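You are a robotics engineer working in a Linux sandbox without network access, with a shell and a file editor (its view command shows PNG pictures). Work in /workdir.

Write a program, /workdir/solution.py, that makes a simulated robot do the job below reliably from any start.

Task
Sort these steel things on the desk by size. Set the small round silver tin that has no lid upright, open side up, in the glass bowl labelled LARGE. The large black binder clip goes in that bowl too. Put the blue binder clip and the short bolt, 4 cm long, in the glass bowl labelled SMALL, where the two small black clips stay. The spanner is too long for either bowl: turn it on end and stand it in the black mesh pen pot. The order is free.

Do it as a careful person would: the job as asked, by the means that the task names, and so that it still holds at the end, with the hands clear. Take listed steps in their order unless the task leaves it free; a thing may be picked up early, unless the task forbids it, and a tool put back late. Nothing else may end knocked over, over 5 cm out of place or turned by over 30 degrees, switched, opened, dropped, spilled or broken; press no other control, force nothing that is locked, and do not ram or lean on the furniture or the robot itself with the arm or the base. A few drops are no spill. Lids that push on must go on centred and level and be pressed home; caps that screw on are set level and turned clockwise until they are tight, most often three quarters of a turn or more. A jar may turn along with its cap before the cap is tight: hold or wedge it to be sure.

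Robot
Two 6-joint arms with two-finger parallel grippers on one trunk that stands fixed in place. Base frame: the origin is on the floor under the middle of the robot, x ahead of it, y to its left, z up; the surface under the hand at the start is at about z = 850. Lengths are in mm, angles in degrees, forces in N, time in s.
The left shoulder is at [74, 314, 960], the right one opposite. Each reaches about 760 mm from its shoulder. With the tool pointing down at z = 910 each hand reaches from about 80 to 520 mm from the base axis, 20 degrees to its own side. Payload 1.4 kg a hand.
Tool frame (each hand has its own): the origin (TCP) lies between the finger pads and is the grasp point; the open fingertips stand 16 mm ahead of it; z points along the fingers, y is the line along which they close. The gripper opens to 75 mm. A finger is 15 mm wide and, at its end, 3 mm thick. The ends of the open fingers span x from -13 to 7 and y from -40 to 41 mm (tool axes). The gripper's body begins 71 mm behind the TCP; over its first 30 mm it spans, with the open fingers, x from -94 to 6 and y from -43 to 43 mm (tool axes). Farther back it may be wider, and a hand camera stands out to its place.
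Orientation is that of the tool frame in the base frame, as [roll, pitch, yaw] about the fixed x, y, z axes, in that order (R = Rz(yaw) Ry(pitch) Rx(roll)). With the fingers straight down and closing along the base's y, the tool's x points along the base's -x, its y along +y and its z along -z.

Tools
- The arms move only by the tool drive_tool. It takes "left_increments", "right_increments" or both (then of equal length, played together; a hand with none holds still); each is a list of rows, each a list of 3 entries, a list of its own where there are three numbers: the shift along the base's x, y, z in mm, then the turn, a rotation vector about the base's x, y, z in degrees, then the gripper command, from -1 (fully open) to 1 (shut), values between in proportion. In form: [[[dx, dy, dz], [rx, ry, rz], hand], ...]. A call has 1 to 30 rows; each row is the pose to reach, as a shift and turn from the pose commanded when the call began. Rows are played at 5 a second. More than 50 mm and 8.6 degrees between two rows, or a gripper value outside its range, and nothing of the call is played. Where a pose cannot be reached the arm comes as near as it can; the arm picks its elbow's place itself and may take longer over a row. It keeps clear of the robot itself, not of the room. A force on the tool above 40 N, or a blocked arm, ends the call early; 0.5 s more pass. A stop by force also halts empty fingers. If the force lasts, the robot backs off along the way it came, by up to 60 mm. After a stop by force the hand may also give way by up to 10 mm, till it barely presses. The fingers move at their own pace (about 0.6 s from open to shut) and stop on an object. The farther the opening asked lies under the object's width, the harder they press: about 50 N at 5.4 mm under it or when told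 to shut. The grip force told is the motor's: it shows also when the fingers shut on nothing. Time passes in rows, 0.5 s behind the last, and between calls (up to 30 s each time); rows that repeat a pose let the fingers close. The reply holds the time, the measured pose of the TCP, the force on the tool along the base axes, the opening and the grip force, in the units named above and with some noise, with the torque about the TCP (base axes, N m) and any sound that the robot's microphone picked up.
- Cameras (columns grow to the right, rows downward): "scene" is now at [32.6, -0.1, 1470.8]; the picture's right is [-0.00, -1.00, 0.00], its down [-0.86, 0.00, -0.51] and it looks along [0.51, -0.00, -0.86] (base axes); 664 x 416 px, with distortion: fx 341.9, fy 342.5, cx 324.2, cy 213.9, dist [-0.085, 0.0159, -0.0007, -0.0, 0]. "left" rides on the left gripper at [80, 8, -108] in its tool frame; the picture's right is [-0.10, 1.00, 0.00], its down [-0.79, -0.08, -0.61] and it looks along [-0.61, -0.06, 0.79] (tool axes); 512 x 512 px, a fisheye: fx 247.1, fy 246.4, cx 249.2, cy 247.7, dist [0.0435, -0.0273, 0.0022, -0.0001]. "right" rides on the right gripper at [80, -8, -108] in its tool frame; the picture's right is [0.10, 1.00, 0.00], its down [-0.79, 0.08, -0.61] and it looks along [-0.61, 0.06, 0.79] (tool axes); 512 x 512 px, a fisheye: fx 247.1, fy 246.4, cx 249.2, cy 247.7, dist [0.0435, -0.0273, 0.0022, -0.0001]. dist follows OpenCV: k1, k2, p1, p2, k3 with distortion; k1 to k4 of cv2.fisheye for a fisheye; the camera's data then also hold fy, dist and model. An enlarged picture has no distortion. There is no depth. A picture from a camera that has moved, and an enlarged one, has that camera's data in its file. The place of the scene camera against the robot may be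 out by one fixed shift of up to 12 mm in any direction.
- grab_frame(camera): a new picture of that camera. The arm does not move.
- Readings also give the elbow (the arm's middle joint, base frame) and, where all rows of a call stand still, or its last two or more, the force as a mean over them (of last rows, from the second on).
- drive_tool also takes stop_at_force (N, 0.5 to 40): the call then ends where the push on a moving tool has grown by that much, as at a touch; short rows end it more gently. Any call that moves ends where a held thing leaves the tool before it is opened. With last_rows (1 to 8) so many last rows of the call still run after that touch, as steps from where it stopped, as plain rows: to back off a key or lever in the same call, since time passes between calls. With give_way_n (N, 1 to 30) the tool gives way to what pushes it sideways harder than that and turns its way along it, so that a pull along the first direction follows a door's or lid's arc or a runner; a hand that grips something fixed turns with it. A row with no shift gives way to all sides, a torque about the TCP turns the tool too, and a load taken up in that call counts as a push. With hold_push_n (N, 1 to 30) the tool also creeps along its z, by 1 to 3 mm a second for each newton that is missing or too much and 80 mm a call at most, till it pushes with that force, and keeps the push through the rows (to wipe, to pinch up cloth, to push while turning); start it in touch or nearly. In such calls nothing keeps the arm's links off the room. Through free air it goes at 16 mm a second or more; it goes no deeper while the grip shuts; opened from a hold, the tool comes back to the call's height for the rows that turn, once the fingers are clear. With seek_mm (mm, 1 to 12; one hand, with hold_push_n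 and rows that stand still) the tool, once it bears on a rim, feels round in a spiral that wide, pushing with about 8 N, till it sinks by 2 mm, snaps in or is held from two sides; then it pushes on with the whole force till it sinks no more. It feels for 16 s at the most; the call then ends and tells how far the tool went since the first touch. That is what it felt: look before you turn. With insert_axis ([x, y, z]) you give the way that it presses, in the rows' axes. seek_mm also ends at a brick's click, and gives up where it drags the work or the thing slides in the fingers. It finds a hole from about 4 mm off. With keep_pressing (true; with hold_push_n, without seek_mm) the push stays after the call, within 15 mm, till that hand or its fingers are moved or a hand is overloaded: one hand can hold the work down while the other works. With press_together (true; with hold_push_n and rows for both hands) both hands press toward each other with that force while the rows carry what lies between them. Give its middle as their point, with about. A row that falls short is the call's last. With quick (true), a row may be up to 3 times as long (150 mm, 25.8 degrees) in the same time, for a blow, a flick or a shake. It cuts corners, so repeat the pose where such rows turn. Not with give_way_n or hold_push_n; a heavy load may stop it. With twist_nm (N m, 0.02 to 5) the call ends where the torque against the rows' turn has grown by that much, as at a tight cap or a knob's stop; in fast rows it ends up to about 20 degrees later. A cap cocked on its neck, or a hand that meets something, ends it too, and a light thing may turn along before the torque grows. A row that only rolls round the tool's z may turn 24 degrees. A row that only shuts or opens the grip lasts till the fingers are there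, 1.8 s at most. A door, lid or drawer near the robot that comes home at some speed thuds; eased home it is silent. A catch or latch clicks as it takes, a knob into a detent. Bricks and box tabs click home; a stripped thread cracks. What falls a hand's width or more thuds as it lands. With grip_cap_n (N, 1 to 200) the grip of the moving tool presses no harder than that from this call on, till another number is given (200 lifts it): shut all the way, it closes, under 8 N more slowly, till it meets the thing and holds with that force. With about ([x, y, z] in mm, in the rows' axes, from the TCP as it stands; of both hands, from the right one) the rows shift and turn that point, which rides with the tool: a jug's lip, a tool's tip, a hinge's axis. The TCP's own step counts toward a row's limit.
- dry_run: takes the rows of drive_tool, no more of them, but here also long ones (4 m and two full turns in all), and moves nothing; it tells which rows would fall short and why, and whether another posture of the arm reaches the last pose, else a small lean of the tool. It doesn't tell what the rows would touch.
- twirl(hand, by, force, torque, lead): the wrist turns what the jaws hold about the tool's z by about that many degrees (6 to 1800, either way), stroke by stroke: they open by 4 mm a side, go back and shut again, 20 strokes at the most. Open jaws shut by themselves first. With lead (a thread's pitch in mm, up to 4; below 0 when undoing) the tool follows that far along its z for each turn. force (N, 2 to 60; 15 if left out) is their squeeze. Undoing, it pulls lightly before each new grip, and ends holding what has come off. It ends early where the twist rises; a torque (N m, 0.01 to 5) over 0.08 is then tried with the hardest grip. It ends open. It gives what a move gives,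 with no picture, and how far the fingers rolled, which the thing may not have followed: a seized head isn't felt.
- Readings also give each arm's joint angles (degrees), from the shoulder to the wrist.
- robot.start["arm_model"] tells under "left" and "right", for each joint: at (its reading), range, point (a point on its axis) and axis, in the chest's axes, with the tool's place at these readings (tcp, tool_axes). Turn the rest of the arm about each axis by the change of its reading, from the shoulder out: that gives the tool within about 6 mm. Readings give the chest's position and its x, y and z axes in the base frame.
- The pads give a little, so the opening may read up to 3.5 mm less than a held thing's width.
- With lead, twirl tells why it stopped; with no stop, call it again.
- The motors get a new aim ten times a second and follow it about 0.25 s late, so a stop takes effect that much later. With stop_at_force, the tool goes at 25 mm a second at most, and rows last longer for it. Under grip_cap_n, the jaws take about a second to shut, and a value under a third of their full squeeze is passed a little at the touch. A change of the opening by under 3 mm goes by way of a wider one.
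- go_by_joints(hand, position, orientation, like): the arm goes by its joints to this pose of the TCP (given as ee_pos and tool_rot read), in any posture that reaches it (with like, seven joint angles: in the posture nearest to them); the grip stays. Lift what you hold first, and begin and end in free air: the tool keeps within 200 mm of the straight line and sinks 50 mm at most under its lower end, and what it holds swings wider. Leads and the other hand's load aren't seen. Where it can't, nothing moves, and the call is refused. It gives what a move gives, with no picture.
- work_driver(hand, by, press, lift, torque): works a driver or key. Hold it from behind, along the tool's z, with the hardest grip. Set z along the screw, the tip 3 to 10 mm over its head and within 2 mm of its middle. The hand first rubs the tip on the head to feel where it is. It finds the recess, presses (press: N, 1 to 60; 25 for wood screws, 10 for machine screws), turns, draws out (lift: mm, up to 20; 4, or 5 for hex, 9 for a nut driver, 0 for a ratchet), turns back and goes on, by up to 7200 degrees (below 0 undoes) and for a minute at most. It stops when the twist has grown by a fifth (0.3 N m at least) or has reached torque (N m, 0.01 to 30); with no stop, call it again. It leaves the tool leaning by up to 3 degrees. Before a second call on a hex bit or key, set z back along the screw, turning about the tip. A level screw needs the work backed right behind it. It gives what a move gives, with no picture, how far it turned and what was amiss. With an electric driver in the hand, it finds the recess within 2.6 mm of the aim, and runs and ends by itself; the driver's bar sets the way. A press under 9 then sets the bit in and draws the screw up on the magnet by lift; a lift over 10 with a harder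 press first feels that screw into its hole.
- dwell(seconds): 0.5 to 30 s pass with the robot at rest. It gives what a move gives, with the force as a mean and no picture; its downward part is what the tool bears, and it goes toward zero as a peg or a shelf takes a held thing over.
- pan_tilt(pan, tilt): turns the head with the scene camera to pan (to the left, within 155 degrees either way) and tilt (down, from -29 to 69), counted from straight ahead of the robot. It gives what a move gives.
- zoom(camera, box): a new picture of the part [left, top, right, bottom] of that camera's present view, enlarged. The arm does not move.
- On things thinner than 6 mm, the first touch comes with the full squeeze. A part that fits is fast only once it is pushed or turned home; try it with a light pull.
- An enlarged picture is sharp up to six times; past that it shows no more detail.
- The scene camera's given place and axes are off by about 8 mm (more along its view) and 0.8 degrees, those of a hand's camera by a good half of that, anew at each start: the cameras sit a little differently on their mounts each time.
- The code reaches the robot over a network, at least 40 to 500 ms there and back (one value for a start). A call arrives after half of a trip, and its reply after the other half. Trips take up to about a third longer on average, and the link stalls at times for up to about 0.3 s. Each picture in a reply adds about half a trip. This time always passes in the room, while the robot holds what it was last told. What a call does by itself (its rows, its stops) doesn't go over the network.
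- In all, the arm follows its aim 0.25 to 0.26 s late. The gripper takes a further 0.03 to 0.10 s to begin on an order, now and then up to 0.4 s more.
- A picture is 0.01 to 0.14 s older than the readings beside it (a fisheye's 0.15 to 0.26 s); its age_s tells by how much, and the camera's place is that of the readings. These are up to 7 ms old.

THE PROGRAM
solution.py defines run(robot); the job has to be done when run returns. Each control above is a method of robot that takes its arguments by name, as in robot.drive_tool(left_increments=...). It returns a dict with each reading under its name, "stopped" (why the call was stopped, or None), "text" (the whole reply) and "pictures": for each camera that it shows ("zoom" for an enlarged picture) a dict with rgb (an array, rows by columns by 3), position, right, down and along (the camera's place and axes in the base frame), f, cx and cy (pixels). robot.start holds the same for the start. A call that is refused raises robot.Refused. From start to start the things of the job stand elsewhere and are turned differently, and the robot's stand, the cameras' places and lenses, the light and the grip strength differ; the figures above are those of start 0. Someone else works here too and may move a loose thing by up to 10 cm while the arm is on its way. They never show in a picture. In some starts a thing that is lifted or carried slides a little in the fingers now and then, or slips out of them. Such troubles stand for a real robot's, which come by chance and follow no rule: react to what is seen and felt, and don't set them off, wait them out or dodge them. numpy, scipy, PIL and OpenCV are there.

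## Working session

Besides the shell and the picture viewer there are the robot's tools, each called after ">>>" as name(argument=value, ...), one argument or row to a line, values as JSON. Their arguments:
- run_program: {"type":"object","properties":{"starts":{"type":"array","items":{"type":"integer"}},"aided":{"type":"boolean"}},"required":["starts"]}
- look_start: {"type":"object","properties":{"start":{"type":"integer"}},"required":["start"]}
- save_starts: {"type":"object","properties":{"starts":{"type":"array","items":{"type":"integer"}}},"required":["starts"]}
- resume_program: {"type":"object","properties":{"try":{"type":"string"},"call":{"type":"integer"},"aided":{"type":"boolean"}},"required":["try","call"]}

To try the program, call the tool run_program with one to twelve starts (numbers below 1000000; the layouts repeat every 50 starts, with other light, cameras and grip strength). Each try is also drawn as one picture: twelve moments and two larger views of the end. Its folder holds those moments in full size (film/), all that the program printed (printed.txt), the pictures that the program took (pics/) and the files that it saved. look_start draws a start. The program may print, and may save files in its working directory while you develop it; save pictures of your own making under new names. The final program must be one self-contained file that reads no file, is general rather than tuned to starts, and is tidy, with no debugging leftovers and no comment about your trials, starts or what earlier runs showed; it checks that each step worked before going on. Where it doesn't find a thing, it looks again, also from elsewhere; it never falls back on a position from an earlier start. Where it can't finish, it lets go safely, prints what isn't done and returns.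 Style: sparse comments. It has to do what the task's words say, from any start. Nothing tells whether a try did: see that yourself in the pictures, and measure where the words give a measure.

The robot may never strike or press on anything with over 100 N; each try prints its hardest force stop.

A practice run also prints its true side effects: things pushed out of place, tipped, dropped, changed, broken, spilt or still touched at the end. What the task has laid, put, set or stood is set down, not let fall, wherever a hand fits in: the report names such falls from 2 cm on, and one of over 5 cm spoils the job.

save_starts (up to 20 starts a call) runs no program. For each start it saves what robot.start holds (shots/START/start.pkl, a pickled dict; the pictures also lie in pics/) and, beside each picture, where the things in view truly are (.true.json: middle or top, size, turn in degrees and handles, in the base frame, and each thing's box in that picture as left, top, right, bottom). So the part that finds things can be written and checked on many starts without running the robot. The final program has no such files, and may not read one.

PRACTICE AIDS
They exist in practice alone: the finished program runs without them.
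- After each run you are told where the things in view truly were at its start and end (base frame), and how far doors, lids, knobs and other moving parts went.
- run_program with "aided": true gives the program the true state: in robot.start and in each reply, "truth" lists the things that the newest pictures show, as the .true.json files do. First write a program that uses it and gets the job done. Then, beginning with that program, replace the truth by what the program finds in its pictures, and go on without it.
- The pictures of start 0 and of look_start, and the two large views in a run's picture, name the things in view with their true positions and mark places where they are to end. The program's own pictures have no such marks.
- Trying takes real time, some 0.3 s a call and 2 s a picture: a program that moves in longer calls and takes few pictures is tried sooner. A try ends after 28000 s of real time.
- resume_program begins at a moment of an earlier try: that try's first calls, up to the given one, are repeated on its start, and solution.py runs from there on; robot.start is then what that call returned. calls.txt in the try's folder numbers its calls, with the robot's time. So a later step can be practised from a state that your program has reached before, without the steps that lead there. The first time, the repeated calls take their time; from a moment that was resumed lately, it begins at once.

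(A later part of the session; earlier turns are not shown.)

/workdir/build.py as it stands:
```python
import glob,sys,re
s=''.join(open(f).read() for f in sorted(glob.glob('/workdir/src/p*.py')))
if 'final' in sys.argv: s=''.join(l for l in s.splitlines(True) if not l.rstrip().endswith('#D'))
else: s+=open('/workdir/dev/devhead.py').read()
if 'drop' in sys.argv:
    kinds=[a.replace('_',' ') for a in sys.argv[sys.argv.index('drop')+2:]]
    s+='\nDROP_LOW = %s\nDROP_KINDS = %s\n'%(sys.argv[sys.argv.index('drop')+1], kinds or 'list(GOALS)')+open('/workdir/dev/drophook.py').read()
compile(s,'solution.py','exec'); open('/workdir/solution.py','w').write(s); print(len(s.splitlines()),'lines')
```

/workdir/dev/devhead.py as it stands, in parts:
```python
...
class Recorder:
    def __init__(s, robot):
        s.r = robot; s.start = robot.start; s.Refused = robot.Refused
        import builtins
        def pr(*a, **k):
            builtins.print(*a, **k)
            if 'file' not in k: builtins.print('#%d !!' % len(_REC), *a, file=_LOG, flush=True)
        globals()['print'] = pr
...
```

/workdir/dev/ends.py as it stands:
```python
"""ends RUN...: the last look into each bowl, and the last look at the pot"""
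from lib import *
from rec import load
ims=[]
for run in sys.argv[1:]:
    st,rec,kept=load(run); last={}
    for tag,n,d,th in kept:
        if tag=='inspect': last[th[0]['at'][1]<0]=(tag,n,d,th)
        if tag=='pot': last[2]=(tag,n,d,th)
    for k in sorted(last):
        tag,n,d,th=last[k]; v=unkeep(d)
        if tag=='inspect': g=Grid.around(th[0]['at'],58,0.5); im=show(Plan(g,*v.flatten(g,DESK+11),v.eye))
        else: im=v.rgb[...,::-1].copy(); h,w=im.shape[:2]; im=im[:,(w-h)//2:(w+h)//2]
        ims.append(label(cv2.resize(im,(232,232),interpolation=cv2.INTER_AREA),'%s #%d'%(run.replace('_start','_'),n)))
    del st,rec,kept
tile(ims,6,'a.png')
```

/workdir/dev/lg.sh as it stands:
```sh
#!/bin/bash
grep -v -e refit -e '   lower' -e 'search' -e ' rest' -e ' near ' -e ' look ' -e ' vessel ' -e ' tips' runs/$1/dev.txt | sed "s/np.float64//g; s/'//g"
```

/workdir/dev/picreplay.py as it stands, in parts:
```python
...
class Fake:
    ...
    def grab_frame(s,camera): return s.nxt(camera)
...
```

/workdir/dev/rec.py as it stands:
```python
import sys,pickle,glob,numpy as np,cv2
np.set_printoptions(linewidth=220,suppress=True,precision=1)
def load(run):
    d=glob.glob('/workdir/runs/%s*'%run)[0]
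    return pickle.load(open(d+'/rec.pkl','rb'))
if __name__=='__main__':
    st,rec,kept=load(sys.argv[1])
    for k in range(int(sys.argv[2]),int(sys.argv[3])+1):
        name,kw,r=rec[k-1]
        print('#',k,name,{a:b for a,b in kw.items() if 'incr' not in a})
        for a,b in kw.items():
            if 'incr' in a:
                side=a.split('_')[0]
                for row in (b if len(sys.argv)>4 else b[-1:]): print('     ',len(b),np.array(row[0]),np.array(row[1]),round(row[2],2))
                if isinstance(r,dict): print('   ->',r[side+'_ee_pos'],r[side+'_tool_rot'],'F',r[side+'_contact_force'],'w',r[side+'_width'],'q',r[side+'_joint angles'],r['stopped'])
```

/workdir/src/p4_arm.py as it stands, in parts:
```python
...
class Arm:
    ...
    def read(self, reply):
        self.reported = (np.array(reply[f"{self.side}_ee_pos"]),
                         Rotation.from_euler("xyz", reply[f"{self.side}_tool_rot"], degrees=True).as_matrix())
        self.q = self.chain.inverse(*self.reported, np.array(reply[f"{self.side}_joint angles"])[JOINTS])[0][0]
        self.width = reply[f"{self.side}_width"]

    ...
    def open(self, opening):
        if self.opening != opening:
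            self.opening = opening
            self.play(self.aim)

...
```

>>> run_program(
  starts=[94,93,76],
)

```text
start 94: the program ran to its end; ended at 274 s after 155 calls; force stops 0; side effects: none; picture: runs/031_start94/film.png
truly, at the start (base frame, mm): silver disc tin middle [527.0, 230.0, 859.0], turned 153.0 degrees; LARGE bowl top [595.0, -1.0, 856.0], turned 42.0 degrees; large binder clip middle [431.0, 109.0, 857.0], turned 158.0 degrees; glass bowl middle [595.0, -1.0, 878.0], turned 42.0 degrees; blue binder clip middle [482.0, -319.0, 854.0], turned -143.0 degrees; glass bowl middle [573.0, -265.0, 878.0], turned 165.0 degrees; small bolt middle [415.0, -226.0, 856.0], turned 88.0 degrees; spanner middle [467.0, -60.0, 854.0], turned 108.0 degrees; pen pot middle [610.0, -130.0, 899.0], turned -90.0 degrees; blue binder clip jaw middle [482.0, -319.0, 856.0], turned to -0.0 degrees (shut 0.0, open 38.0); blue binder clip lever middle [492.0, -332.0, 855.0], turned to -0.0 degrees (shut 0.0, open 160.0); large binder clip jaw middle [431.0, 108.0, 860.0], turned to -0.0 degrees (shut 0.0, open 38.0); large binder clip lever middle [421.0, 82.0, 857.0], turned to -0.0 degrees (shut 0.0, open 160.0); large binder clip lever middle [421.0, 83.0, 852.0], turned to -0.0 degrees (shut 0.0, open 160.0); pick-up magnet middle [690.0, 270.0, 872.0], turned -90.0 degrees; kitchen scale tare button middle [714.0, 345.0, 869.0], slid to -0.0 (shut 0.0, open 2.0)
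truly, at the end (base frame, mm): silver disc tin middle [527.0, 230.0, 859.0], turned 153.0 degrees; LARGE bowl top [595.0, -1.0, 856.0], turned 42.0 degrees; large binder clip middle [431.0, 109.0, 857.0], turned 158.0 degrees; glass bowl middle [595.0, -1.0, 878.0], turned 42.0 degrees; blue binder clip middle [482.0, -319.0, 854.0], turned -143.0 degrees; glass bowl middle [573.0, -265.0, 878.0], turned 165.0 degrees; small bolt middle [415.0, -226.0, 856.0], turned 88.0 degrees; spanner middle [615.0, -102.0, 940.0], turned -105.0 degrees; pen pot middle [610.0, -130.0, 899.0], turned -90.0 degrees; blue binder clip lever middle [492.0, -332.0, 855.0], turned to -0.0 degrees (shut 0.0, open 160.0); blue binder clip jaw middle [482.0, -319.0, 856.0], turned to -0.0 degrees (shut 0.0, open 38.0); blue binder clip lever middle [492.0, -332.0, 852.0], turned to -0.0 degrees (shut 0.0, open 160.0); small binder clip jaw middle [554.0, -280.0, 867.0], turned to -0.0 degrees (shut 0.0, open 38.0); small binder clip middle [554.0, -281.0, 865.0], turned -29.0 degrees; small binder clip lever middle [559.0, -277.0, 860.0], turned to -0.0 degrees (shut 0.0, open 160.0); small binder clip lever middle [562.0, -266.0, 867.0], turned to -0.0 degrees (shut 0.0, open 160.0)
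truly, parts that move: blue binder clip jaw turns from 0 (shut) to 38 (open) degrees: -0 at the start, -0 to -0 on the way, -0 at the end; blue binder clip lever turns from 0 (shut) to 160 (open) degrees: -0 at the start, -0 to -0 on the way, -0 at the end; large binder clip jaw turns from 0 (shut) to 38 (open) degrees: -0 at the start, -0 to -0 on the way, -0 at the end; large binder clip lever turns from 0 (shut) to 160 (open) degrees: -0 at the start, -0 to -0 on the way, -0 at the end; large binder clip lever turns from 0 (shut) to 160 (open) degrees: -0 at the start, -0 to -0 on the way, -0 at the end; kitchen scale tare button slides from 0 (shut) to 2 (open) mm: -0 at the start, -0 to -0 on the way, -0 at the end; cell tester spring contact slides from 0 (shut) to 1 (open) mm: -0 at the start, -0 to -0 on the way, -0 at the end; blue binder clip lever turns from 0 (shut) to 160 (open) degrees: -0 at the start, -0 to -0 on the way, -0 at the end
Looking again: the spanner is not where it was.

start 93: the program ran to its end; ended at 200 s after 128 calls; force stops 0; side effects: none; picture: runs/031_start93/film.png
truly, at the start (base frame, mm): silver disc tin middle [455.0, 327.0, 859.0], turned 30.0 degrees; LARGE bowl top [611.0, 163.0, 856.0], turned 96.0 degrees; large binder clip middle [541.0, 268.0, 857.0], turned 10.0 degrees; glass bowl middle [611.0, 163.0, 878.0], turned 96.0 degrees; glass bowl middle [567.0, -122.0, 878.0], turned 71.0 degrees; small bolt middle [461.0, -279.0, 856.0], turned -85.0 degrees; spanner middle [466.0, 63.0, 854.0], turned -51.0 degrees; pen pot middle [599.0, 34.0, 899.0], turned -164.0 degrees; blue binder clip jaw middle [452.0, -218.0, 856.0], turned to -0.0 degrees (shut 0.0, open 38.0); large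 binder clip lever middle [536.0, 296.0, 857.0], turned to -0.0 degrees (shut 0.0, open 160.0); large binder clip lever middle [536.0, 296.0, 852.0], turned to -0.0 degrees (shut 0.0, open 160.0); foam screen wiper middle [730.0, -470.0, 865.0]; large binder clip jaw middle [541.0, 269.0, 860.0], turned to -0.0 degrees (shut 0.0, open 38.0); usb stick middle [700.0, -550.0, 854.0], turned -65.0 degrees; pick-up magnet middle [690.0, 420.0, 872.0], turned -90.0 degrees; kitchen scale tare button middle [714.0, 495.0, 869.0], slid to -0.0 (shut 0.0, open 2.0)
truly, at the end (base frame, mm): silver disc tin middle [455.0, 327.0, 859.0], turned 30.0 degrees; LARGE bowl top [611.0, 163.0, 856.0], turned 96.0 degrees; large binder clip middle [541.0, 268.0, 857.0], turned 10.0 degrees; glass bowl middle [611.0, 163.0, 878.0], turned 96.0 degrees; blue binder clip middle [452.0, -218.0, 854.0], turned 150.0 degrees; glass bowl middle [567.0, -122.0, 878.0], turned 71.0 degrees; small bolt middle [461.0, -279.0, 856.0], turned -85.0 degrees; spanner middle [570.0, 38.0, 939.0], turned 17.0 degrees; pen pot middle [599.0, 34.0, 899.0], turned -164.0 degrees; blue binder clip lever middle [444.0, -233.0, 855.0], turned to -0.0 degrees (shut 0.0, open 160.0); blue binder clip lever middle [444.0, -233.0, 852.0], turned to -0.0 degrees (shut 0.0, open 160.0); large binder clip lever middle [536.0, 296.0, 857.0], turned to -0.0 degrees (shut 0.0, open 160.0); large binder clip lever middle [536.0, 296.0, 852.0], turned to -0.0 degrees (shut 0.0, open 160.0); blue binder clip jaw middle [452.0, -218.0, 856.0], turned to -0.0 degrees (shut 0.0, open 38.0); large binder clip jaw middle [541.0, 269.0, 860.0], turned to -0.0 degrees (shut 0.0, open 38.0); pick-up magnet middle [690.0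, 420.0, 872.0], turned -90.0 degrees
truly, parts that move: blue binder clip jaw turns from 0 (shut) to 38 (open) degrees: -0 at the start, -0 to -0 on the way, -0 at the end; large binder clip lever turns from 0 (shut) to 160 (open) degrees: -0 at the start, -0 to -0 on the way, -0 at the end; large binder clip lever turns from 0 (shut) to 160 (open) degrees: -0 at the start, -0 to -0 on the way, -0 at the end; large binder clip jaw turns from 0 (shut) to 38 (open) degrees: -0 at the start, -0 to -0 on the way, -0 at the end; kitchen scale tare button slides from 0 (shut) to 2 (open) mm: -0 at the start, -0 to -0 on the way, -0 at the end; blue binder clip lever turns from 0 (shut) to 160 (open) degrees: -0 at the start, -0 to -0 on the way, -0 at the end; blue binder clip lever turns from 0 (shut) to 160 (open) degrees: -0 at the start, -0 to -0 on the way, -0 at the end; small binder clip lever turns from 0 (shut) to 160 (open) degrees: -0 at the start, -0 to -0 on the way, -0 at the end

start 76: the program ran to its end; ended at 204 s after 132 calls; force stops 0; side effects: none; picture: runs/031_start76/film.png
truly, at the start (base frame, mm): silver disc tin middle [577.0, 241.0, 859.0], turned 12.0 degrees; LARGE bowl top [552.0, 140.0, 856.0], turned 97.0 degrees; large binder clip middle [365.0, 174.0, 857.0], turned 172.0 degrees; glass bowl middle [552.0, 140.0, 878.0], turned 97.0 degrees; glass bowl middle [550.0, -180.0, 878.0], turned -90.0 degrees; small bolt middle [468.0, -108.0, 856.0], turned 59.0 degrees; spanner middle [424.0, 34.0, 854.0], turned 179.0 degrees; pen pot middle [551.0, -71.0, 899.0], turned 95.0 degrees; blue binder clip jaw middle [474.0, -237.0, 856.0], turned to -0.0 degrees (shut 0.0, open 38.0); large binder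 clip jaw middle [364.0, 173.0, 860.0], turned to -0.0 degrees (shut 0.0, open 38.0); large binder clip lever middle [360.0, 146.0, 857.0], turned to -0.0 degrees (shut 0.0, open 160.0); large binder clip lever middle [360.0, 146.0, 852.0], turned to -0.0 degrees (shut 0.0, open 160.0); small binder clip jaw middle [570.0, -194.0, 867.0], turned to -0.0 degrees (shut 0.0, open 38.0); pick-up magnet middle [640.0, 370.0, 872.0], turned -90.0 degrees; foam screen wiper middle [680.0, -520.0, 865.0]; usb stick middle [650.0, -600.0, 854.0], turned -65.0 degrees
truly, at the end (base frame, mm): silver disc tin middle [577.0, 241.0, 859.0], turned 12.0 degrees; LARGE bowl top [552.0, 140.0, 856.0], turned 97.0 degrees; glass bowl middle [552.0, 140.0, 878.0], turned 97.0 degrees; blue binder clip middle [474.0, -237.0, 854.0], turned 102.0 degrees; glass bowl middle [550.0, -180.0, 878.0], turned -90.0 degrees; small bolt middle [468.0, -108.0, 856.0], turned 59.0 degrees; spanner middle [553.0, -88.0, 926.0], turned 100.0 degrees; pen pot middle [551.0, -70.0, 899.0], turned 95.0 degrees; blue binder clip lever middle [458.0, -241.0, 855.0], turned to -0.0 degrees (shut 0.0, open 160.0); blue binder clip lever middle [458.0, -241.0, 852.0], turned to -0.0 degrees (shut 0.0, open 160.0); blue binder clip jaw middle [474.0, -237.0, 856.0], turned to -0.0 degrees (shut 0.0, open 38.0); large binder clip jaw middle [364.0, 173.0, 860.0], turned to -0.0 degrees (shut 0.0, open 38.0); usb stick middle [650.0, -600.0, 854.0], turned -65.0 degrees; large binder clip lever middle [360.0, 146.0, 857.0], turned to -0.0 degrees (shut 0.0, open 160.0); large binder clip lever middle [360.0, 146.0, 852.0], turned to -0.0 degrees (shut 0.0, open 160.0); foam screen wiper middle [680.0,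 -520.0, 865.0]
truly, parts that move: blue binder clip jaw turns from 0 (shut) to 38 (open) degrees: -0 at the start, -0 to -0 on the way, -0 at the end; large binder clip jaw turns from 0 (shut) to 38 (open) degrees: -0 at the start, -0 to -0 on the way, -0 at the end; large binder clip lever turns from 0 (shut) to 160 (open) degrees: -0 at the start, -0 to -0 on the way, -0 at the end; large binder clip lever turns from 0 (shut) to 160 (open) degrees: -0 at the start, -0 to -0 on the way, -0 at the end; small binder clip jaw turns from 0 (shut) to 38 (open) degrees: -0 at the start, -0 to -0 on the way, -0 at the end; cell tester spring contact slides from 0 (shut) to 1 (open) mm: -0 at the start, -0 to -0 on the way, -0 at the end; kitchen scale tare button slides from 0 (shut) to 2 (open) mm: -0 at the start, -0 to -0 on the way, -0 at the end; blue binder clip lever turns from 0 (shut) to 160 (open) degrees: -0 at the start, -0 to -0 on the way, -0 at the end
```

```bash
cd /workdir; python3 build.py; for s in 94 93 76; do bash dev/lg.sh 031_start$s | tail -n +7 | cut -c1-200; echo; done; grep FAIL v/stress_a.txt; wc -l v/stress_a.txt; pgrep -af "dev/" | cut -c1-150; cat runs/023_start{29,31,33}/printed.txt
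```

```text
1963 lines
#63  survey {left: [582.0, -11.0], right: [556.0, -275.0], pot: [592.0, -140.0]} {spanner: ([452.0, -67.0], 107, 0.64)}
#63  pick spanner right c0 ypr(-73 8 0) o41 -> c2 ypr(40 94 -4) o45 gap18
#72    seen [-12.5 -18.5] -3.9 0.03 0.85
#72 !! Looking again: the spanner is not where it was.
#87    empty 0
#88  survey {left: [582.0, -11.0], right: [556.0, -275.0], pot: [592.0, -140.0]} {spanner: ([426.0, -125.0], 106, 0.64)}
#88  pick spanner right c0 ypr(-74 8 0) o41 -> c3 ypr(30 87 -0) o45 gap24
#97    seen [ 1. -1.] 0.4 0.67 1.0
#109    down 1.8 [1.4 0.7 1.8] [ 0.3 -0.5 -0. ]
#110    width 12.2
#111  mis-modelled -14
#121    swing 12 0.78 -0.06 31
#129    swing 0 0.8 0.8 31
#129    rim pot [0. 0.] 0.0 0.0
#148    set c1 ypr(40 92 -4) o45 gap18 -2.3 [ 1.  -0.7 -2.3] [ 0.2 -0.9 -0.1] 11.9
#155    sign spanner 3238
#155  cpu 38 clock 273.1

#64  survey {left: [609.0, 160.0], right: [565.0, -125.0], pot: [594.0, 30.0]} {spanner: ([463.0, 62.0], -52, 0.65)}
#64  pick spanner left c2 ypr(-52 24 0) o41 -> c18 ypr(-140 -64 11) o45 gap15
#73    seen [-0.5 -1.5] 0.4 0.63 1.0
#85    down 1.9 [0.2 0.7 1.9] [ 0.  -0.   0.1]
#86    width 12.0
#87  mis-modelled 14
#97    swing -12 0.77 -0.09 31
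#105    swing 0 0.73 0.73 31
#105    rim pot [0. 0.] 0.0 0.0
#123    set c10 ypr(90 -66 -4) o45 gap18 -2.9 [-1.2 -0.6 -2.9] [0.2 0.2 0.1] 12.0
#128    sign spanner 868
#128  cpu 26 clock 199.2

#67  survey {left: [544.0, 138.0], right: [538.0, -181.0], pot: [538.0, -72.0]} {spanner: ([412.0, 34.0], 178, 0.71)}
#67  pick spanner left c0 ypr(-2 8 0) o41 -> c0 ypr(-60 93 0) o45 gap19
#76    seen [ 0.  -0.5] -0.8 0.69 0.91
#87    down 1.6 [-0.   0.5  1.6] [-0.1 -0.3  0.2]
#88    width 11.9
#89  mis-modelled -14
#98    swing 12 0.8 -0.13 31
#106    swing 2 0.82 0.65 31
#106    rim pot [0. 0.] 0.0 0.0
#125    set c0 ypr(-60 91 0) o45 gap24 -2.0 [-0.1 -0.2 -2. ] [-0.3 -0.6 -0.1] 11.9
#132    sign spanner 3346
#132  cpu 27 clock 203.6

47 0 tin [700 291] | tin FAIL(grasp,nudge)
300 v/stress_a.txt
444 bash /dev/fd/3
11624 bash /dev/fd/3
11625 bash /dev/fd/3
Looking again: the bolt is not where it was.
Looking again: the bolt was not seen in its place.
Looking again: no way to move the bolt was found.
Looking again: no way to move the bolt was found.
Looking again: no way to move the bolt was found.
Looking again: no way to move the bolt was found.
Not done: the bolt has not been seen in its place.
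Looking again: the bolt is not where it was.
Looking again: the bolt is not where it was.
```

```bash
cd /workdir; for s in 29 31 33; do grep -e survey -e seen -e '!!' -e pick /tmp/rp_023_start$s/dev.txt | sed "s/np.float64//g; s/'//g" | grep -A4 "pick bolt" | cut -c1-200; echo; done; grep -v -i -e warn -e _methods -e true_div v/held.txt | tail -14; for f in /tmp/rp_0*/dev.txt runs/02[0-8]*/dev.txt; do awk '/pick /{k=$3} /  seen/{print k, $(NF-1)}' $f; done | sort -k1,1 -k2,2n | awk '{a[$1]=a[$1]" "$2} END{for(k in a) print k, a[k]}'
```

```text
#0  pick bolt right c5 ypr(99 -10 -0) o27 -> c42 ypr(20 52 0) o13 gap8 [ 9.7  2.9  2.9 24.   9.9]
#0    seen [-10.5   2. ] 20.1 0.02 0.71
#0  survey {left: [577.0, 219.0], right: [585.0, -136.0], pot: [537.0, 69.0]} {spanner: ([446.0, 62.0], 103, 0.62), bolt: ([444.0, -122.0], -81, 0.5)}
#0  pick bolt right c3 ypr(99 -10 -0) o35 -> c42 ypr(20 52 0) o13 gap8 [ 9.7  2.9  2.9 24.   9.9]
#0    seen [ 2. -1.] 1.6 0.49 1.0
#0  survey {left: [577.0, 219.0], right: [585.0, -136.0], pot: [537.0, 69.0]} {spanner: ([446.0, 62.0], 103, 0.62)}
#0  pick spanner right c3 ypr(-77 -10 0) o41 -> c0 ypr(60 75 0) o45 gap25

#0  pick bolt right c3 ypr(-90 -10 0) o35 -> c28 ypr(20 52 -10) o13 gap8 [14.2  7.6  7.6 26.   0. ]
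#0    seen [-17.5  12.5] -4.8 0.02 0.77
#0  survey {left: [578.0, 270.0], right: [544.0, -189.0], pot: [515.0, 96.0]} {spanner: ([365.0, 62.0], 73, 0.63), bolt: ([492.0, -275.0], 28, 0.45)}
#0  pick bolt right c1 ypr(28 24 0) o35 -> c35 ypr(-80 32 20) o13 gap6 [ 4.2  5.7  5.7 26.   0. ]
#0    seen [ 0.5 -2.5] -4.7 0.45 1.0
#0  survey {left: [578.0, 270.0], right: [545.0, -188.0], pot: [515.0, 96.0]} {spanner: ([365.0, 62.0], 73, 0.63)}
#0  pick spanner left c0 ypr(73 8 0) o41 -> c0 ypr(-60 87 0) o45 gap20
#0    seen [-2.5 -0.5] -0.8 0.67 0.96

#0  pick bolt right c3 ypr(114 -10 0) o35 -> c31 ypr(-20 52 -10) o13 gap8 [ 14.4   6.9   6.9  18.4 -18.4]
#0    seen [-10.   -8.5] 20.1 0.01 0.83
#0  survey {left: [579.0, 242.0], right: [611.0, -114.0], pot: [625.0, 58.0]} {spanner: ([478.0, 16.0], -90, 0.64), bolt: ([426.0, -206.0], -82, 0.5)}
#0  pick bolt right c3 ypr(98 -10 0) o35 -> c31 ypr(-20 52 -10) o13 gap8 [ 14.4   6.9   6.9  18.4 -18.4]
#0    seen [ 1.5 -2. ] 1.5 0.5 1.0
#0  survey {left: [579.0, 242.0], right: [611.0, -114.0], pot: [625.0, 58.0]} {spanner: ([478.0, 16.0], -90, 0.64)}
#0  pick spanner left c2 ypr(-90 24 0) o41 -> c14 ypr(90 -66 -11) o45 gap15
#0    seen [1. 3.] 0.4 0.54 1.0

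Looking again: the spanner was not seen in its place.
diverged /workdir/runs/027_start44/pics/415_right.png zoom
diverged /workdir/runs/027_start47/pics/139_zoom.png left
Looking again: the rim of a pot is not where it was.
diverged /workdir/runs/023_start28/pics/379_zoom.png left
Looking again: the bolt is not where it was.
diverged /workdir/runs/023_start29/pics/374_right.png zoom
Looking again: the bolt is not where it was.
Looking again: the bolt is not where it was.
Looking again: the tin is not where it was.
diverged /workdir/runs/023_start36/pics/277_zoom.png right
diverged /workdir/runs/023_start37/pics/321_zoom.png right
spanner  0.53 0.54 0.61 0.61 0.64 0.64 0.65 0.65 0.65 0.66 0.66 0.67 0.67 0.67 0.67 0.67 0.67 0.68 0.68 0.68 0.68 0.68 0.68 0.68 0.69 0.69 0.69 0.69 0.69 0.69 0.7 0.7 0.7 0.71 0.71 0.71 0.71 0.71 0.72 0.72 0.72 0.72 0.72 0.72 0.72 0.73 0.73 0.73 0.73 0.73 0.75
tin  0.0 0.01 0.01 0.52 0.52 0.53 0.53 0.54 0.54 0.54 0.54 0.54 0.55 0.55 0.55 0.55 0.56 0.56 0.56 0.56 0.56 0.57 0.57 0.57 0.57 0.57 0.57 0.58 0.58 0.58 0.58 0.58 0.59 0.59 0.59 0.59 0.59 0.6 0.6 0.6 0.6 0.6 0.61 0.61 0.61 0.61 0.61 0.61 0.62 0.62 0.62 0.63 0.63 0.63 0.63 0.63 0.63 0.64 0.65
large  0.36 0.53 0.57 0.68 0.68 0.69 0.71 0.71 0.75 0.75 0.76 0.76 0.76 0.77 0.77 0.77 0.77 0.77 0.77 0.77 0.77 0.78 0.78 0.78 0.78 0.79 0.79 0.8 0.8 0.8 0.81 0.81 0.81 0.81 0.81 0.81 0.81 0.81 0.81 0.81 0.82 0.82 0.82 0.83 0.84 0.84 0.84 0.84 0.85 0.85 0.85
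bolt  0.01 0.02 0.02 0.41 0.43 0.43 0.44 0.44 0.45 0.45 0.45 0.46 0.46 0.46 0.46 0.47 0.47 0.48 0.48 0.48 0.49 0.49 0.49 0.5 0.5 0.5 0.51 0.52 0.52 0.52 0.52 0.52 0.52 0.53 0.54 0.55 0.55 0.55 0.56 0.56 0.57 0.57 0.57 0.57 0.57 0.57 0.58 0.58 0.6 0.6 0.62 0.62 0.63 0.71
blue  0.5 0.5 0.54 0.54 0.54 0.55 0.56 0.56 0.57 0.58 0.59 0.59 0.59 0.6 0.6 0.6 0.61 0.63 0.63 0.63 0.63 0.63 0.64 0.64 0.64 0.65 0.66 0.66 0.66 0.67 0.67 0.67 0.68 0.68 0.7 0.7 0.7 0.7 0.7 0.7 0.7 0.71 0.71 0.71 0.71 0.71 0.72 0.72 0.72 0.73 0.73 0.73 0.74 0.75
```

>>> resume_program(
  try="027_start47",
  call=115,
)

```text
start 47: the program crashed; ended at 173 s after 0 calls; force stops 0; side effects: none; picture: runs/032_start47/film.png
truly, at the start (base frame, mm): silver disc tin middle [627.0, 274.0, 859.0], turned -63.0 degrees; LARGE bowl top [629.0, 122.0, 856.0], turned -152.0 degrees; large binder clip middle [495.0, 279.0, 857.0], turned 71.0 degrees; glass bowl middle [629.0, 122.0, 878.0], turned -152.0 degrees; blue binder clip middle [613.0, -321.0, 854.0], turned 136.0 degrees; glass bowl middle [615.0, -211.0, 878.0], turned -179.0 degrees; small bolt middle [486.0, -234.0, 856.0], turned 9.0 degrees; spanner middle [497.0, 37.0, 854.0], turned -92.0 degrees; pen pot middle [609.0, -23.0, 899.0], turned 20.0 degrees; large binder clip lever middle [468.0, 289.0, 857.0], turned to -0.0 degrees (shut 0.0, open 160.0); large binder clip lever middle [468.0, 289.0, 852.0], turned to -0.0 degrees (shut 0.0, open 160.0); large binder clip jaw middle [494.0, 280.0, 860.0], turned to -0.0 degrees (shut 0.0, open 38.0); blue binder clip jaw middle [613.0, -321.0, 856.0], turned to -0.0 degrees (shut 0.0, open 38.0); pick-up magnet middle [740.0, 420.0, 872.0], turned -90.0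 degrees; foam screen wiper middle [780.0, -470.0, 865.0]; kitchen scale tare button middle [764.0, 495.0, 869.0], slid to -0.0 (shut 0.0, open 2.0)
truly, at the end (base frame, mm): silver disc tin middle [687.0, 203.0, 859.0], turned -58.0 degrees; LARGE bowl top [629.0, 122.0, 856.0], turned -152.0 degrees; large binder clip middle [495.0, 279.0, 857.0], turned 71.0 degrees; glass bowl middle [629.0, 122.0, 878.0], turned -152.0 degrees; blue binder clip middle [613.0, -321.0, 854.0], turned 136.0 degrees; glass bowl middle [615.0, -211.0, 878.0], turned -179.0 degrees; small bolt middle [486.0, -234.0, 856.0], turned 9.0 degrees; spanner middle [497.0, 37.0, 854.0], turned -92.0 degrees; pen pot middle [609.0, -23.0, 899.0], turned 20.0 degrees; large binder clip lever middle [468.0, 289.0, 857.0], turned to -0.0 degrees (shut 0.0, open 160.0); large binder clip lever middle [468.0, 289.0, 852.0], turned to -0.0 degrees (shut 0.0, open 160.0); large binder clip jaw middle [494.0, 280.0, 860.0], turned to -0.0 degrees (shut 0.0, open 38.0); blue binder clip jaw middle [613.0, -321.0, 856.0], turned to -0.0 degrees (shut 0.0, open 38.0)
truly, parts that move: large binder clip lever turns from 0 (shut) to 160 (open) degrees: -0 at the start, -0 to -0 on the way, -0 at the end; large binder clip lever turns from 0 (shut) to 160 (open) degrees: -0 at the start, -0 to -0 on the way, -0 at the end; large binder clip jaw turns from 0 (shut) to 38 (open) degrees: -0 at the start, -0 to -0 on the way, -0 at the end; blue binder clip jaw turns from 0 (shut) to 38 (open) degrees: -0 at the start, -0 to -0 on the way, -0 at the end; kitchen scale tare button slides from 0 (shut) to 2 (open) mm: -0 at the start, -0 to -0 on the way, -0 at the end
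Traceback (most recent call last):
  File "solution.py", line 1961, in run
    try: _run(robot)
         ~~~~^^^^^^^
  File "solution.py", line 1921, in run
    Job(robot).run()
    ~~~^^^^^^^
  File "solution.py", line 1582, in __init__
    self.arms = {side: Arm(robot, side, self.desk) for side in ("left", "right")}
                       ~~~^^^^^^^^^^^^^^^^^^^^^^^^
  File "solution.py", line 972, in __init__
    camera, (p, R) = View(robot.start["pictures"][side]), self.reported
                          ~~~~~~~~~~~~~~~~~~~~~~~^^^^^^
KeyError: 'left'
```

```bash
cd /workdir; python3 - <<'EOF'
s=open('dev/devhead.py').read()
s=s.replace("""s.r = robot; s.start = robot.start; s.Refused = robot.Refused
""","""s.r = robot; s.start = robot.start; s.Refused = robot.Refused
        if 'left' not in s.start.get('pictures', {}):
            s.start = dict(s.start); s.start['pictures'] = {c: robot.grab_frame(camera=c)['pictures'][c] for c in ('left', 'right')}
""")
open('dev/devhead.py','w').write(s)
EOF
python3 build.py
```

```text
1965 lines
```

>>> resume_program(
  try="027_start47",
  call=115,
)

```text
start 47: the program ran to its end; ended at 681 s after 387 calls; force stops 0; side effects: none; picture: runs/033_start47/film.png
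truly, at the start (base frame, mm): silver disc tin middle [627.0, 274.0, 859.0], turned -63.0 degrees; LARGE bowl top [629.0, 122.0, 856.0], turned -152.0 degrees; large binder clip middle [495.0, 279.0, 857.0], turned 71.0 degrees; glass bowl middle [629.0, 122.0, 878.0], turned -152.0 degrees; blue binder clip middle [613.0, -321.0, 854.0], turned 136.0 degrees; glass bowl middle [615.0, -211.0, 878.0], turned -179.0 degrees; small bolt middle [486.0, -234.0, 856.0], turned 9.0 degrees; spanner middle [497.0, 37.0, 854.0], turned -92.0 degrees; pen pot middle [609.0, -23.0, 899.0], turned 20.0 degrees; large binder clip lever middle [468.0, 289.0, 857.0], turned to -0.0 degrees (shut 0.0, open 160.0); large binder clip lever middle [468.0, 289.0, 852.0], turned to -0.0 degrees (shut 0.0, open 160.0); large binder clip jaw middle [494.0, 280.0, 860.0], turned to -0.0 degrees (shut 0.0, open 38.0); blue binder clip jaw middle [613.0, -321.0, 856.0], turned to -0.0 degrees (shut 0.0, open 38.0); pick-up magnet middle [740.0, 420.0, 872.0], turned -90.0 degrees; foam screen wiper middle [780.0, -470.0, 865.0]; kitchen scale tare button middle [764.0, 495.0, 869.0], slid to -0.0 (shut 0.0, open 2.0)
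truly, at the end (base frame, mm): silver disc tin middle [625.0, 110.0, 865.0], turned -36.0 degrees; LARGE bowl top [629.0, 122.0, 856.0], turned -152.0 degrees; large binder clip middle [649.0, 131.0, 867.0], turned 114.0 degrees; glass bowl middle [629.0, 122.0, 878.0], turned -152.0 degrees; glass bowl middle [615.0, -211.0, 878.0], turned -180.0 degrees; small bolt middle [622.0, -193.0, 861.0], turned -23.0 degrees; spanner middle [606.0, -53.0, 939.0], turned 59.0 degrees; pen pot middle [609.0, -23.0, 899.0], turned 20.0 degrees
truly, parts that move: large binder clip lever turns from 0 (shut) to 160 (open) degrees: -0 at the start, -0 to -0 on the way, -0 at the end; large binder clip lever turns from 0 (shut) to 160 (open) degrees: -0 at the start, -0 to -0 on the way, 0 at the end; large binder clip jaw turns from 0 (shut) to 38 (open) degrees: -0 at the start, -0 to -0 on the way, -0 at the end; blue binder clip jaw turns from 0 (shut) to 38 (open) degrees: -0 at the start, -0 to -0 on the way, -0 at the end; kitchen scale tare button slides from 0 (shut) to 2 (open) mm: -0 at the start, -0 to -0 on the way, -0 at the end; large binder clip lever turns from 0 (shut) to 160 (open) degrees: -0 at the start, -0 to -0 on the way, 0 at the end; blue binder clip lever turns from 0 (shut) to 160 (open) degrees: -0 at the start, -0 to -0 on the way, -0 at the end; blue binder clip lever turns from 0 (shut) to 160 (open) degrees: -0 at the start, -0 to -0 on the way, -0 at the end
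```

```bash
cd /workdir; bash dev/lg.sh 033_start47 | cut -c1-210; python3 dev/ends.py 033_start47
```

```text
#14  survey {left: [623.0, 119.0], right: [611.0, -213.0], pot: [601.0, -26.0]} {tin: ([676.0, 200.0], 0, 0.6), large clip: ([486.0, 275.0], 161, 0.81), blue clip: ([607.0, -322.0], -132, 0.64), spanner: ([488.
#35    rim left [ 0.1 -0.2] 0.79 1.0
#35    inspect left 0.07 0.0
#56    rim right [-0.4  0.1] 0.89 1.0
#56    inspect right 0.16 420.25
#64    empty 0
#65  survey {left: [623.0, 119.0], right: [611.0, -213.0], pot: [601.0, -26.0]} {tin: ([676.0, 200.0], 0, 0.6), large clip: ([486.0, 275.0], 161, 0.8), blue clip: ([607.0, -322.0], -132, 0.64), spanner: ([488.0
#65  pick tin left c67 ypr(-30 47 -5) o53 -> c63 ypr(-0 39 -5) o46 gap8 [ 9.6 16.3 16.3  9.1 -5.2]
#74    seen [0.5 4.5] 0.0 0.57 1.0
#82    down -5.4 [-3.8  0.1 -5.4] [-0.1  0.2  0.3]
#83    width 39.4
#92    rim left [ 2.5 -1. ] 0.75 0.8
#103    set c63 ypr(-0 47 -5) o46 gap5 [13.1 17.  17.   9.1 -5.2] -3.1 [-3.1  0.  -3.1] [-0.   0.6  0.3] 39.4
#113    rim left [-2.   0.6] 0.81 1.0
#113    inspect left 0.55 215.0
#113    sign tin 0.5532124323106775
#122    empty 0
#123  survey {left: [623.0, 119.0], right: [611.0, -213.0], pot: [601.0, -26.0]} {large clip: ([486.0, 275.0], 161, 0.81), blue clip: ([607.0, -322.0], -132, 0.64), spanner: ([488.0, 33.0], -91, 0.62), bolt: ([
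#123  pick large clip left c14 ypr(-19 40 0) o60 -> c58 ypr(-0 42 0) o38 gap12 [16.4 -4.5  1.5 26.   0. ]
#132    seen [1.5 0.5] 0.7 0.85 1.0
#147    down 1.5 [-0.2  0.3  1.5] [-0.1 -0.3  0.1]
#148    width 31.3
#157    rim left [ 1.4 -0.4] 0.68 0.91
#167    set c62 ypr(20 42 -10) o38 gap5 [18.1 -2.   2.5 24.   9.9] -2.9 [-3.   1.3 -2.9] [0.  0.5 0.2] 31.3
#177    rim left [-1.   0.2] 0.81 1.0
#177    inspect left 0.48 629.25
#177    sign large clip 3503.25
#186    empty 0
#187  survey {left: [623.0, 119.0], right: [611.0, -213.0], pot: [601.0, -26.0]} {blue clip: ([607.0, -322.0], -132, 0.64), spanner: ([489.0, 33.0], -91, 0.62), bolt: ([482.0, -237.0], 5, 0.47)}
#187  pick blue clip right c5 ypr(48 24 -5) o47 -> c18 ypr(-40 42 0) o25 gap8 [  4.1   8.6   1.   18.4 -18.4]
#196    seen [ 0. -2.] -1.2 0.7 1.0
#214    down -1.0 [ 1.3  0.3 -1. ] [ 0.  -0.5  0.1]
#215    width 18.6
#224    rim right [ 0. -0.] 0.73 0.93
#240    set c18 ypr(-40 42 0) o25 gap8 [  4.1   8.6   1.   18.4 -18.4] -4.1 [-1.  -0.  -4.1] [-0.4  0.4  0.1] 18.6
#250    rim right [-0.2 -0.2] 0.92 1.0
#250    inspect right 0.12 337.75
#250    sign blue clip 2749.5
#259    empty 0
#260  survey {left: [623.0, 119.0], right: [611.0, -214.0], pot: [601.0, -26.0]} {spanner: ([488.0, 33.0], -91, 0.62), bolt: ([482.0, -237.0], 5, 0.47)}
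#260  pick bolt right c1 ypr(5 24 0) o35 -> c40 ypr(-40 12 20) o13 gap9 [ 7.3  4.   3.5  0.  22. ]
#269    seen [-2.   1.5] 4.7 0.47 1.0
#281    down 2.1 [0.1 0.7 2.1] [0.1 0.  0.2]
#282    width 5.5
#291    rim right [-0.   0.1] 0.95 0.73
#307    set c40 ypr(-40 12 20) o13 gap9 [ 7.3  4.   3.5  0.  22. ] -0.2 [ 0.8  0.9 -0.2] [-0.1 -0.3  0. ] 5.5
#318    rim right [-0.4  0.3] 0.96 1.0
#318    inspect right 0.07 339.25
#318    sign bolt 745.5
#327    empty 0
#328  survey {left: [623.0, 119.0], right: [611.0, -214.0], pot: [601.0, -26.0]} {spanner: ([489.0, 33.0], -91, 0.62)}
#328  pick spanner left c2 ypr(89 -10 0) o41 -> c0 ypr(-60 75 0) o45 gap20
#337    seen [ 0.5 -0.5] 0.0 0.7 1.0
#347    down 1.3 [-0.3  0.6  1.3] [-0.3 -0.8  0.1]
#348    width 12.2
#359    swing 0 0.83 0.83 31
#359    rim pot [0. 0.] 0.0 0.0
#378    set c0 ypr(-60 75 0) o45 gap20 -1.2 [-0.1 -1.2 -1.2] [-0.9 -1.4  0.3] 12.2
#385    sign spanner 2543
#385  cpu 67 clock 680.6
```

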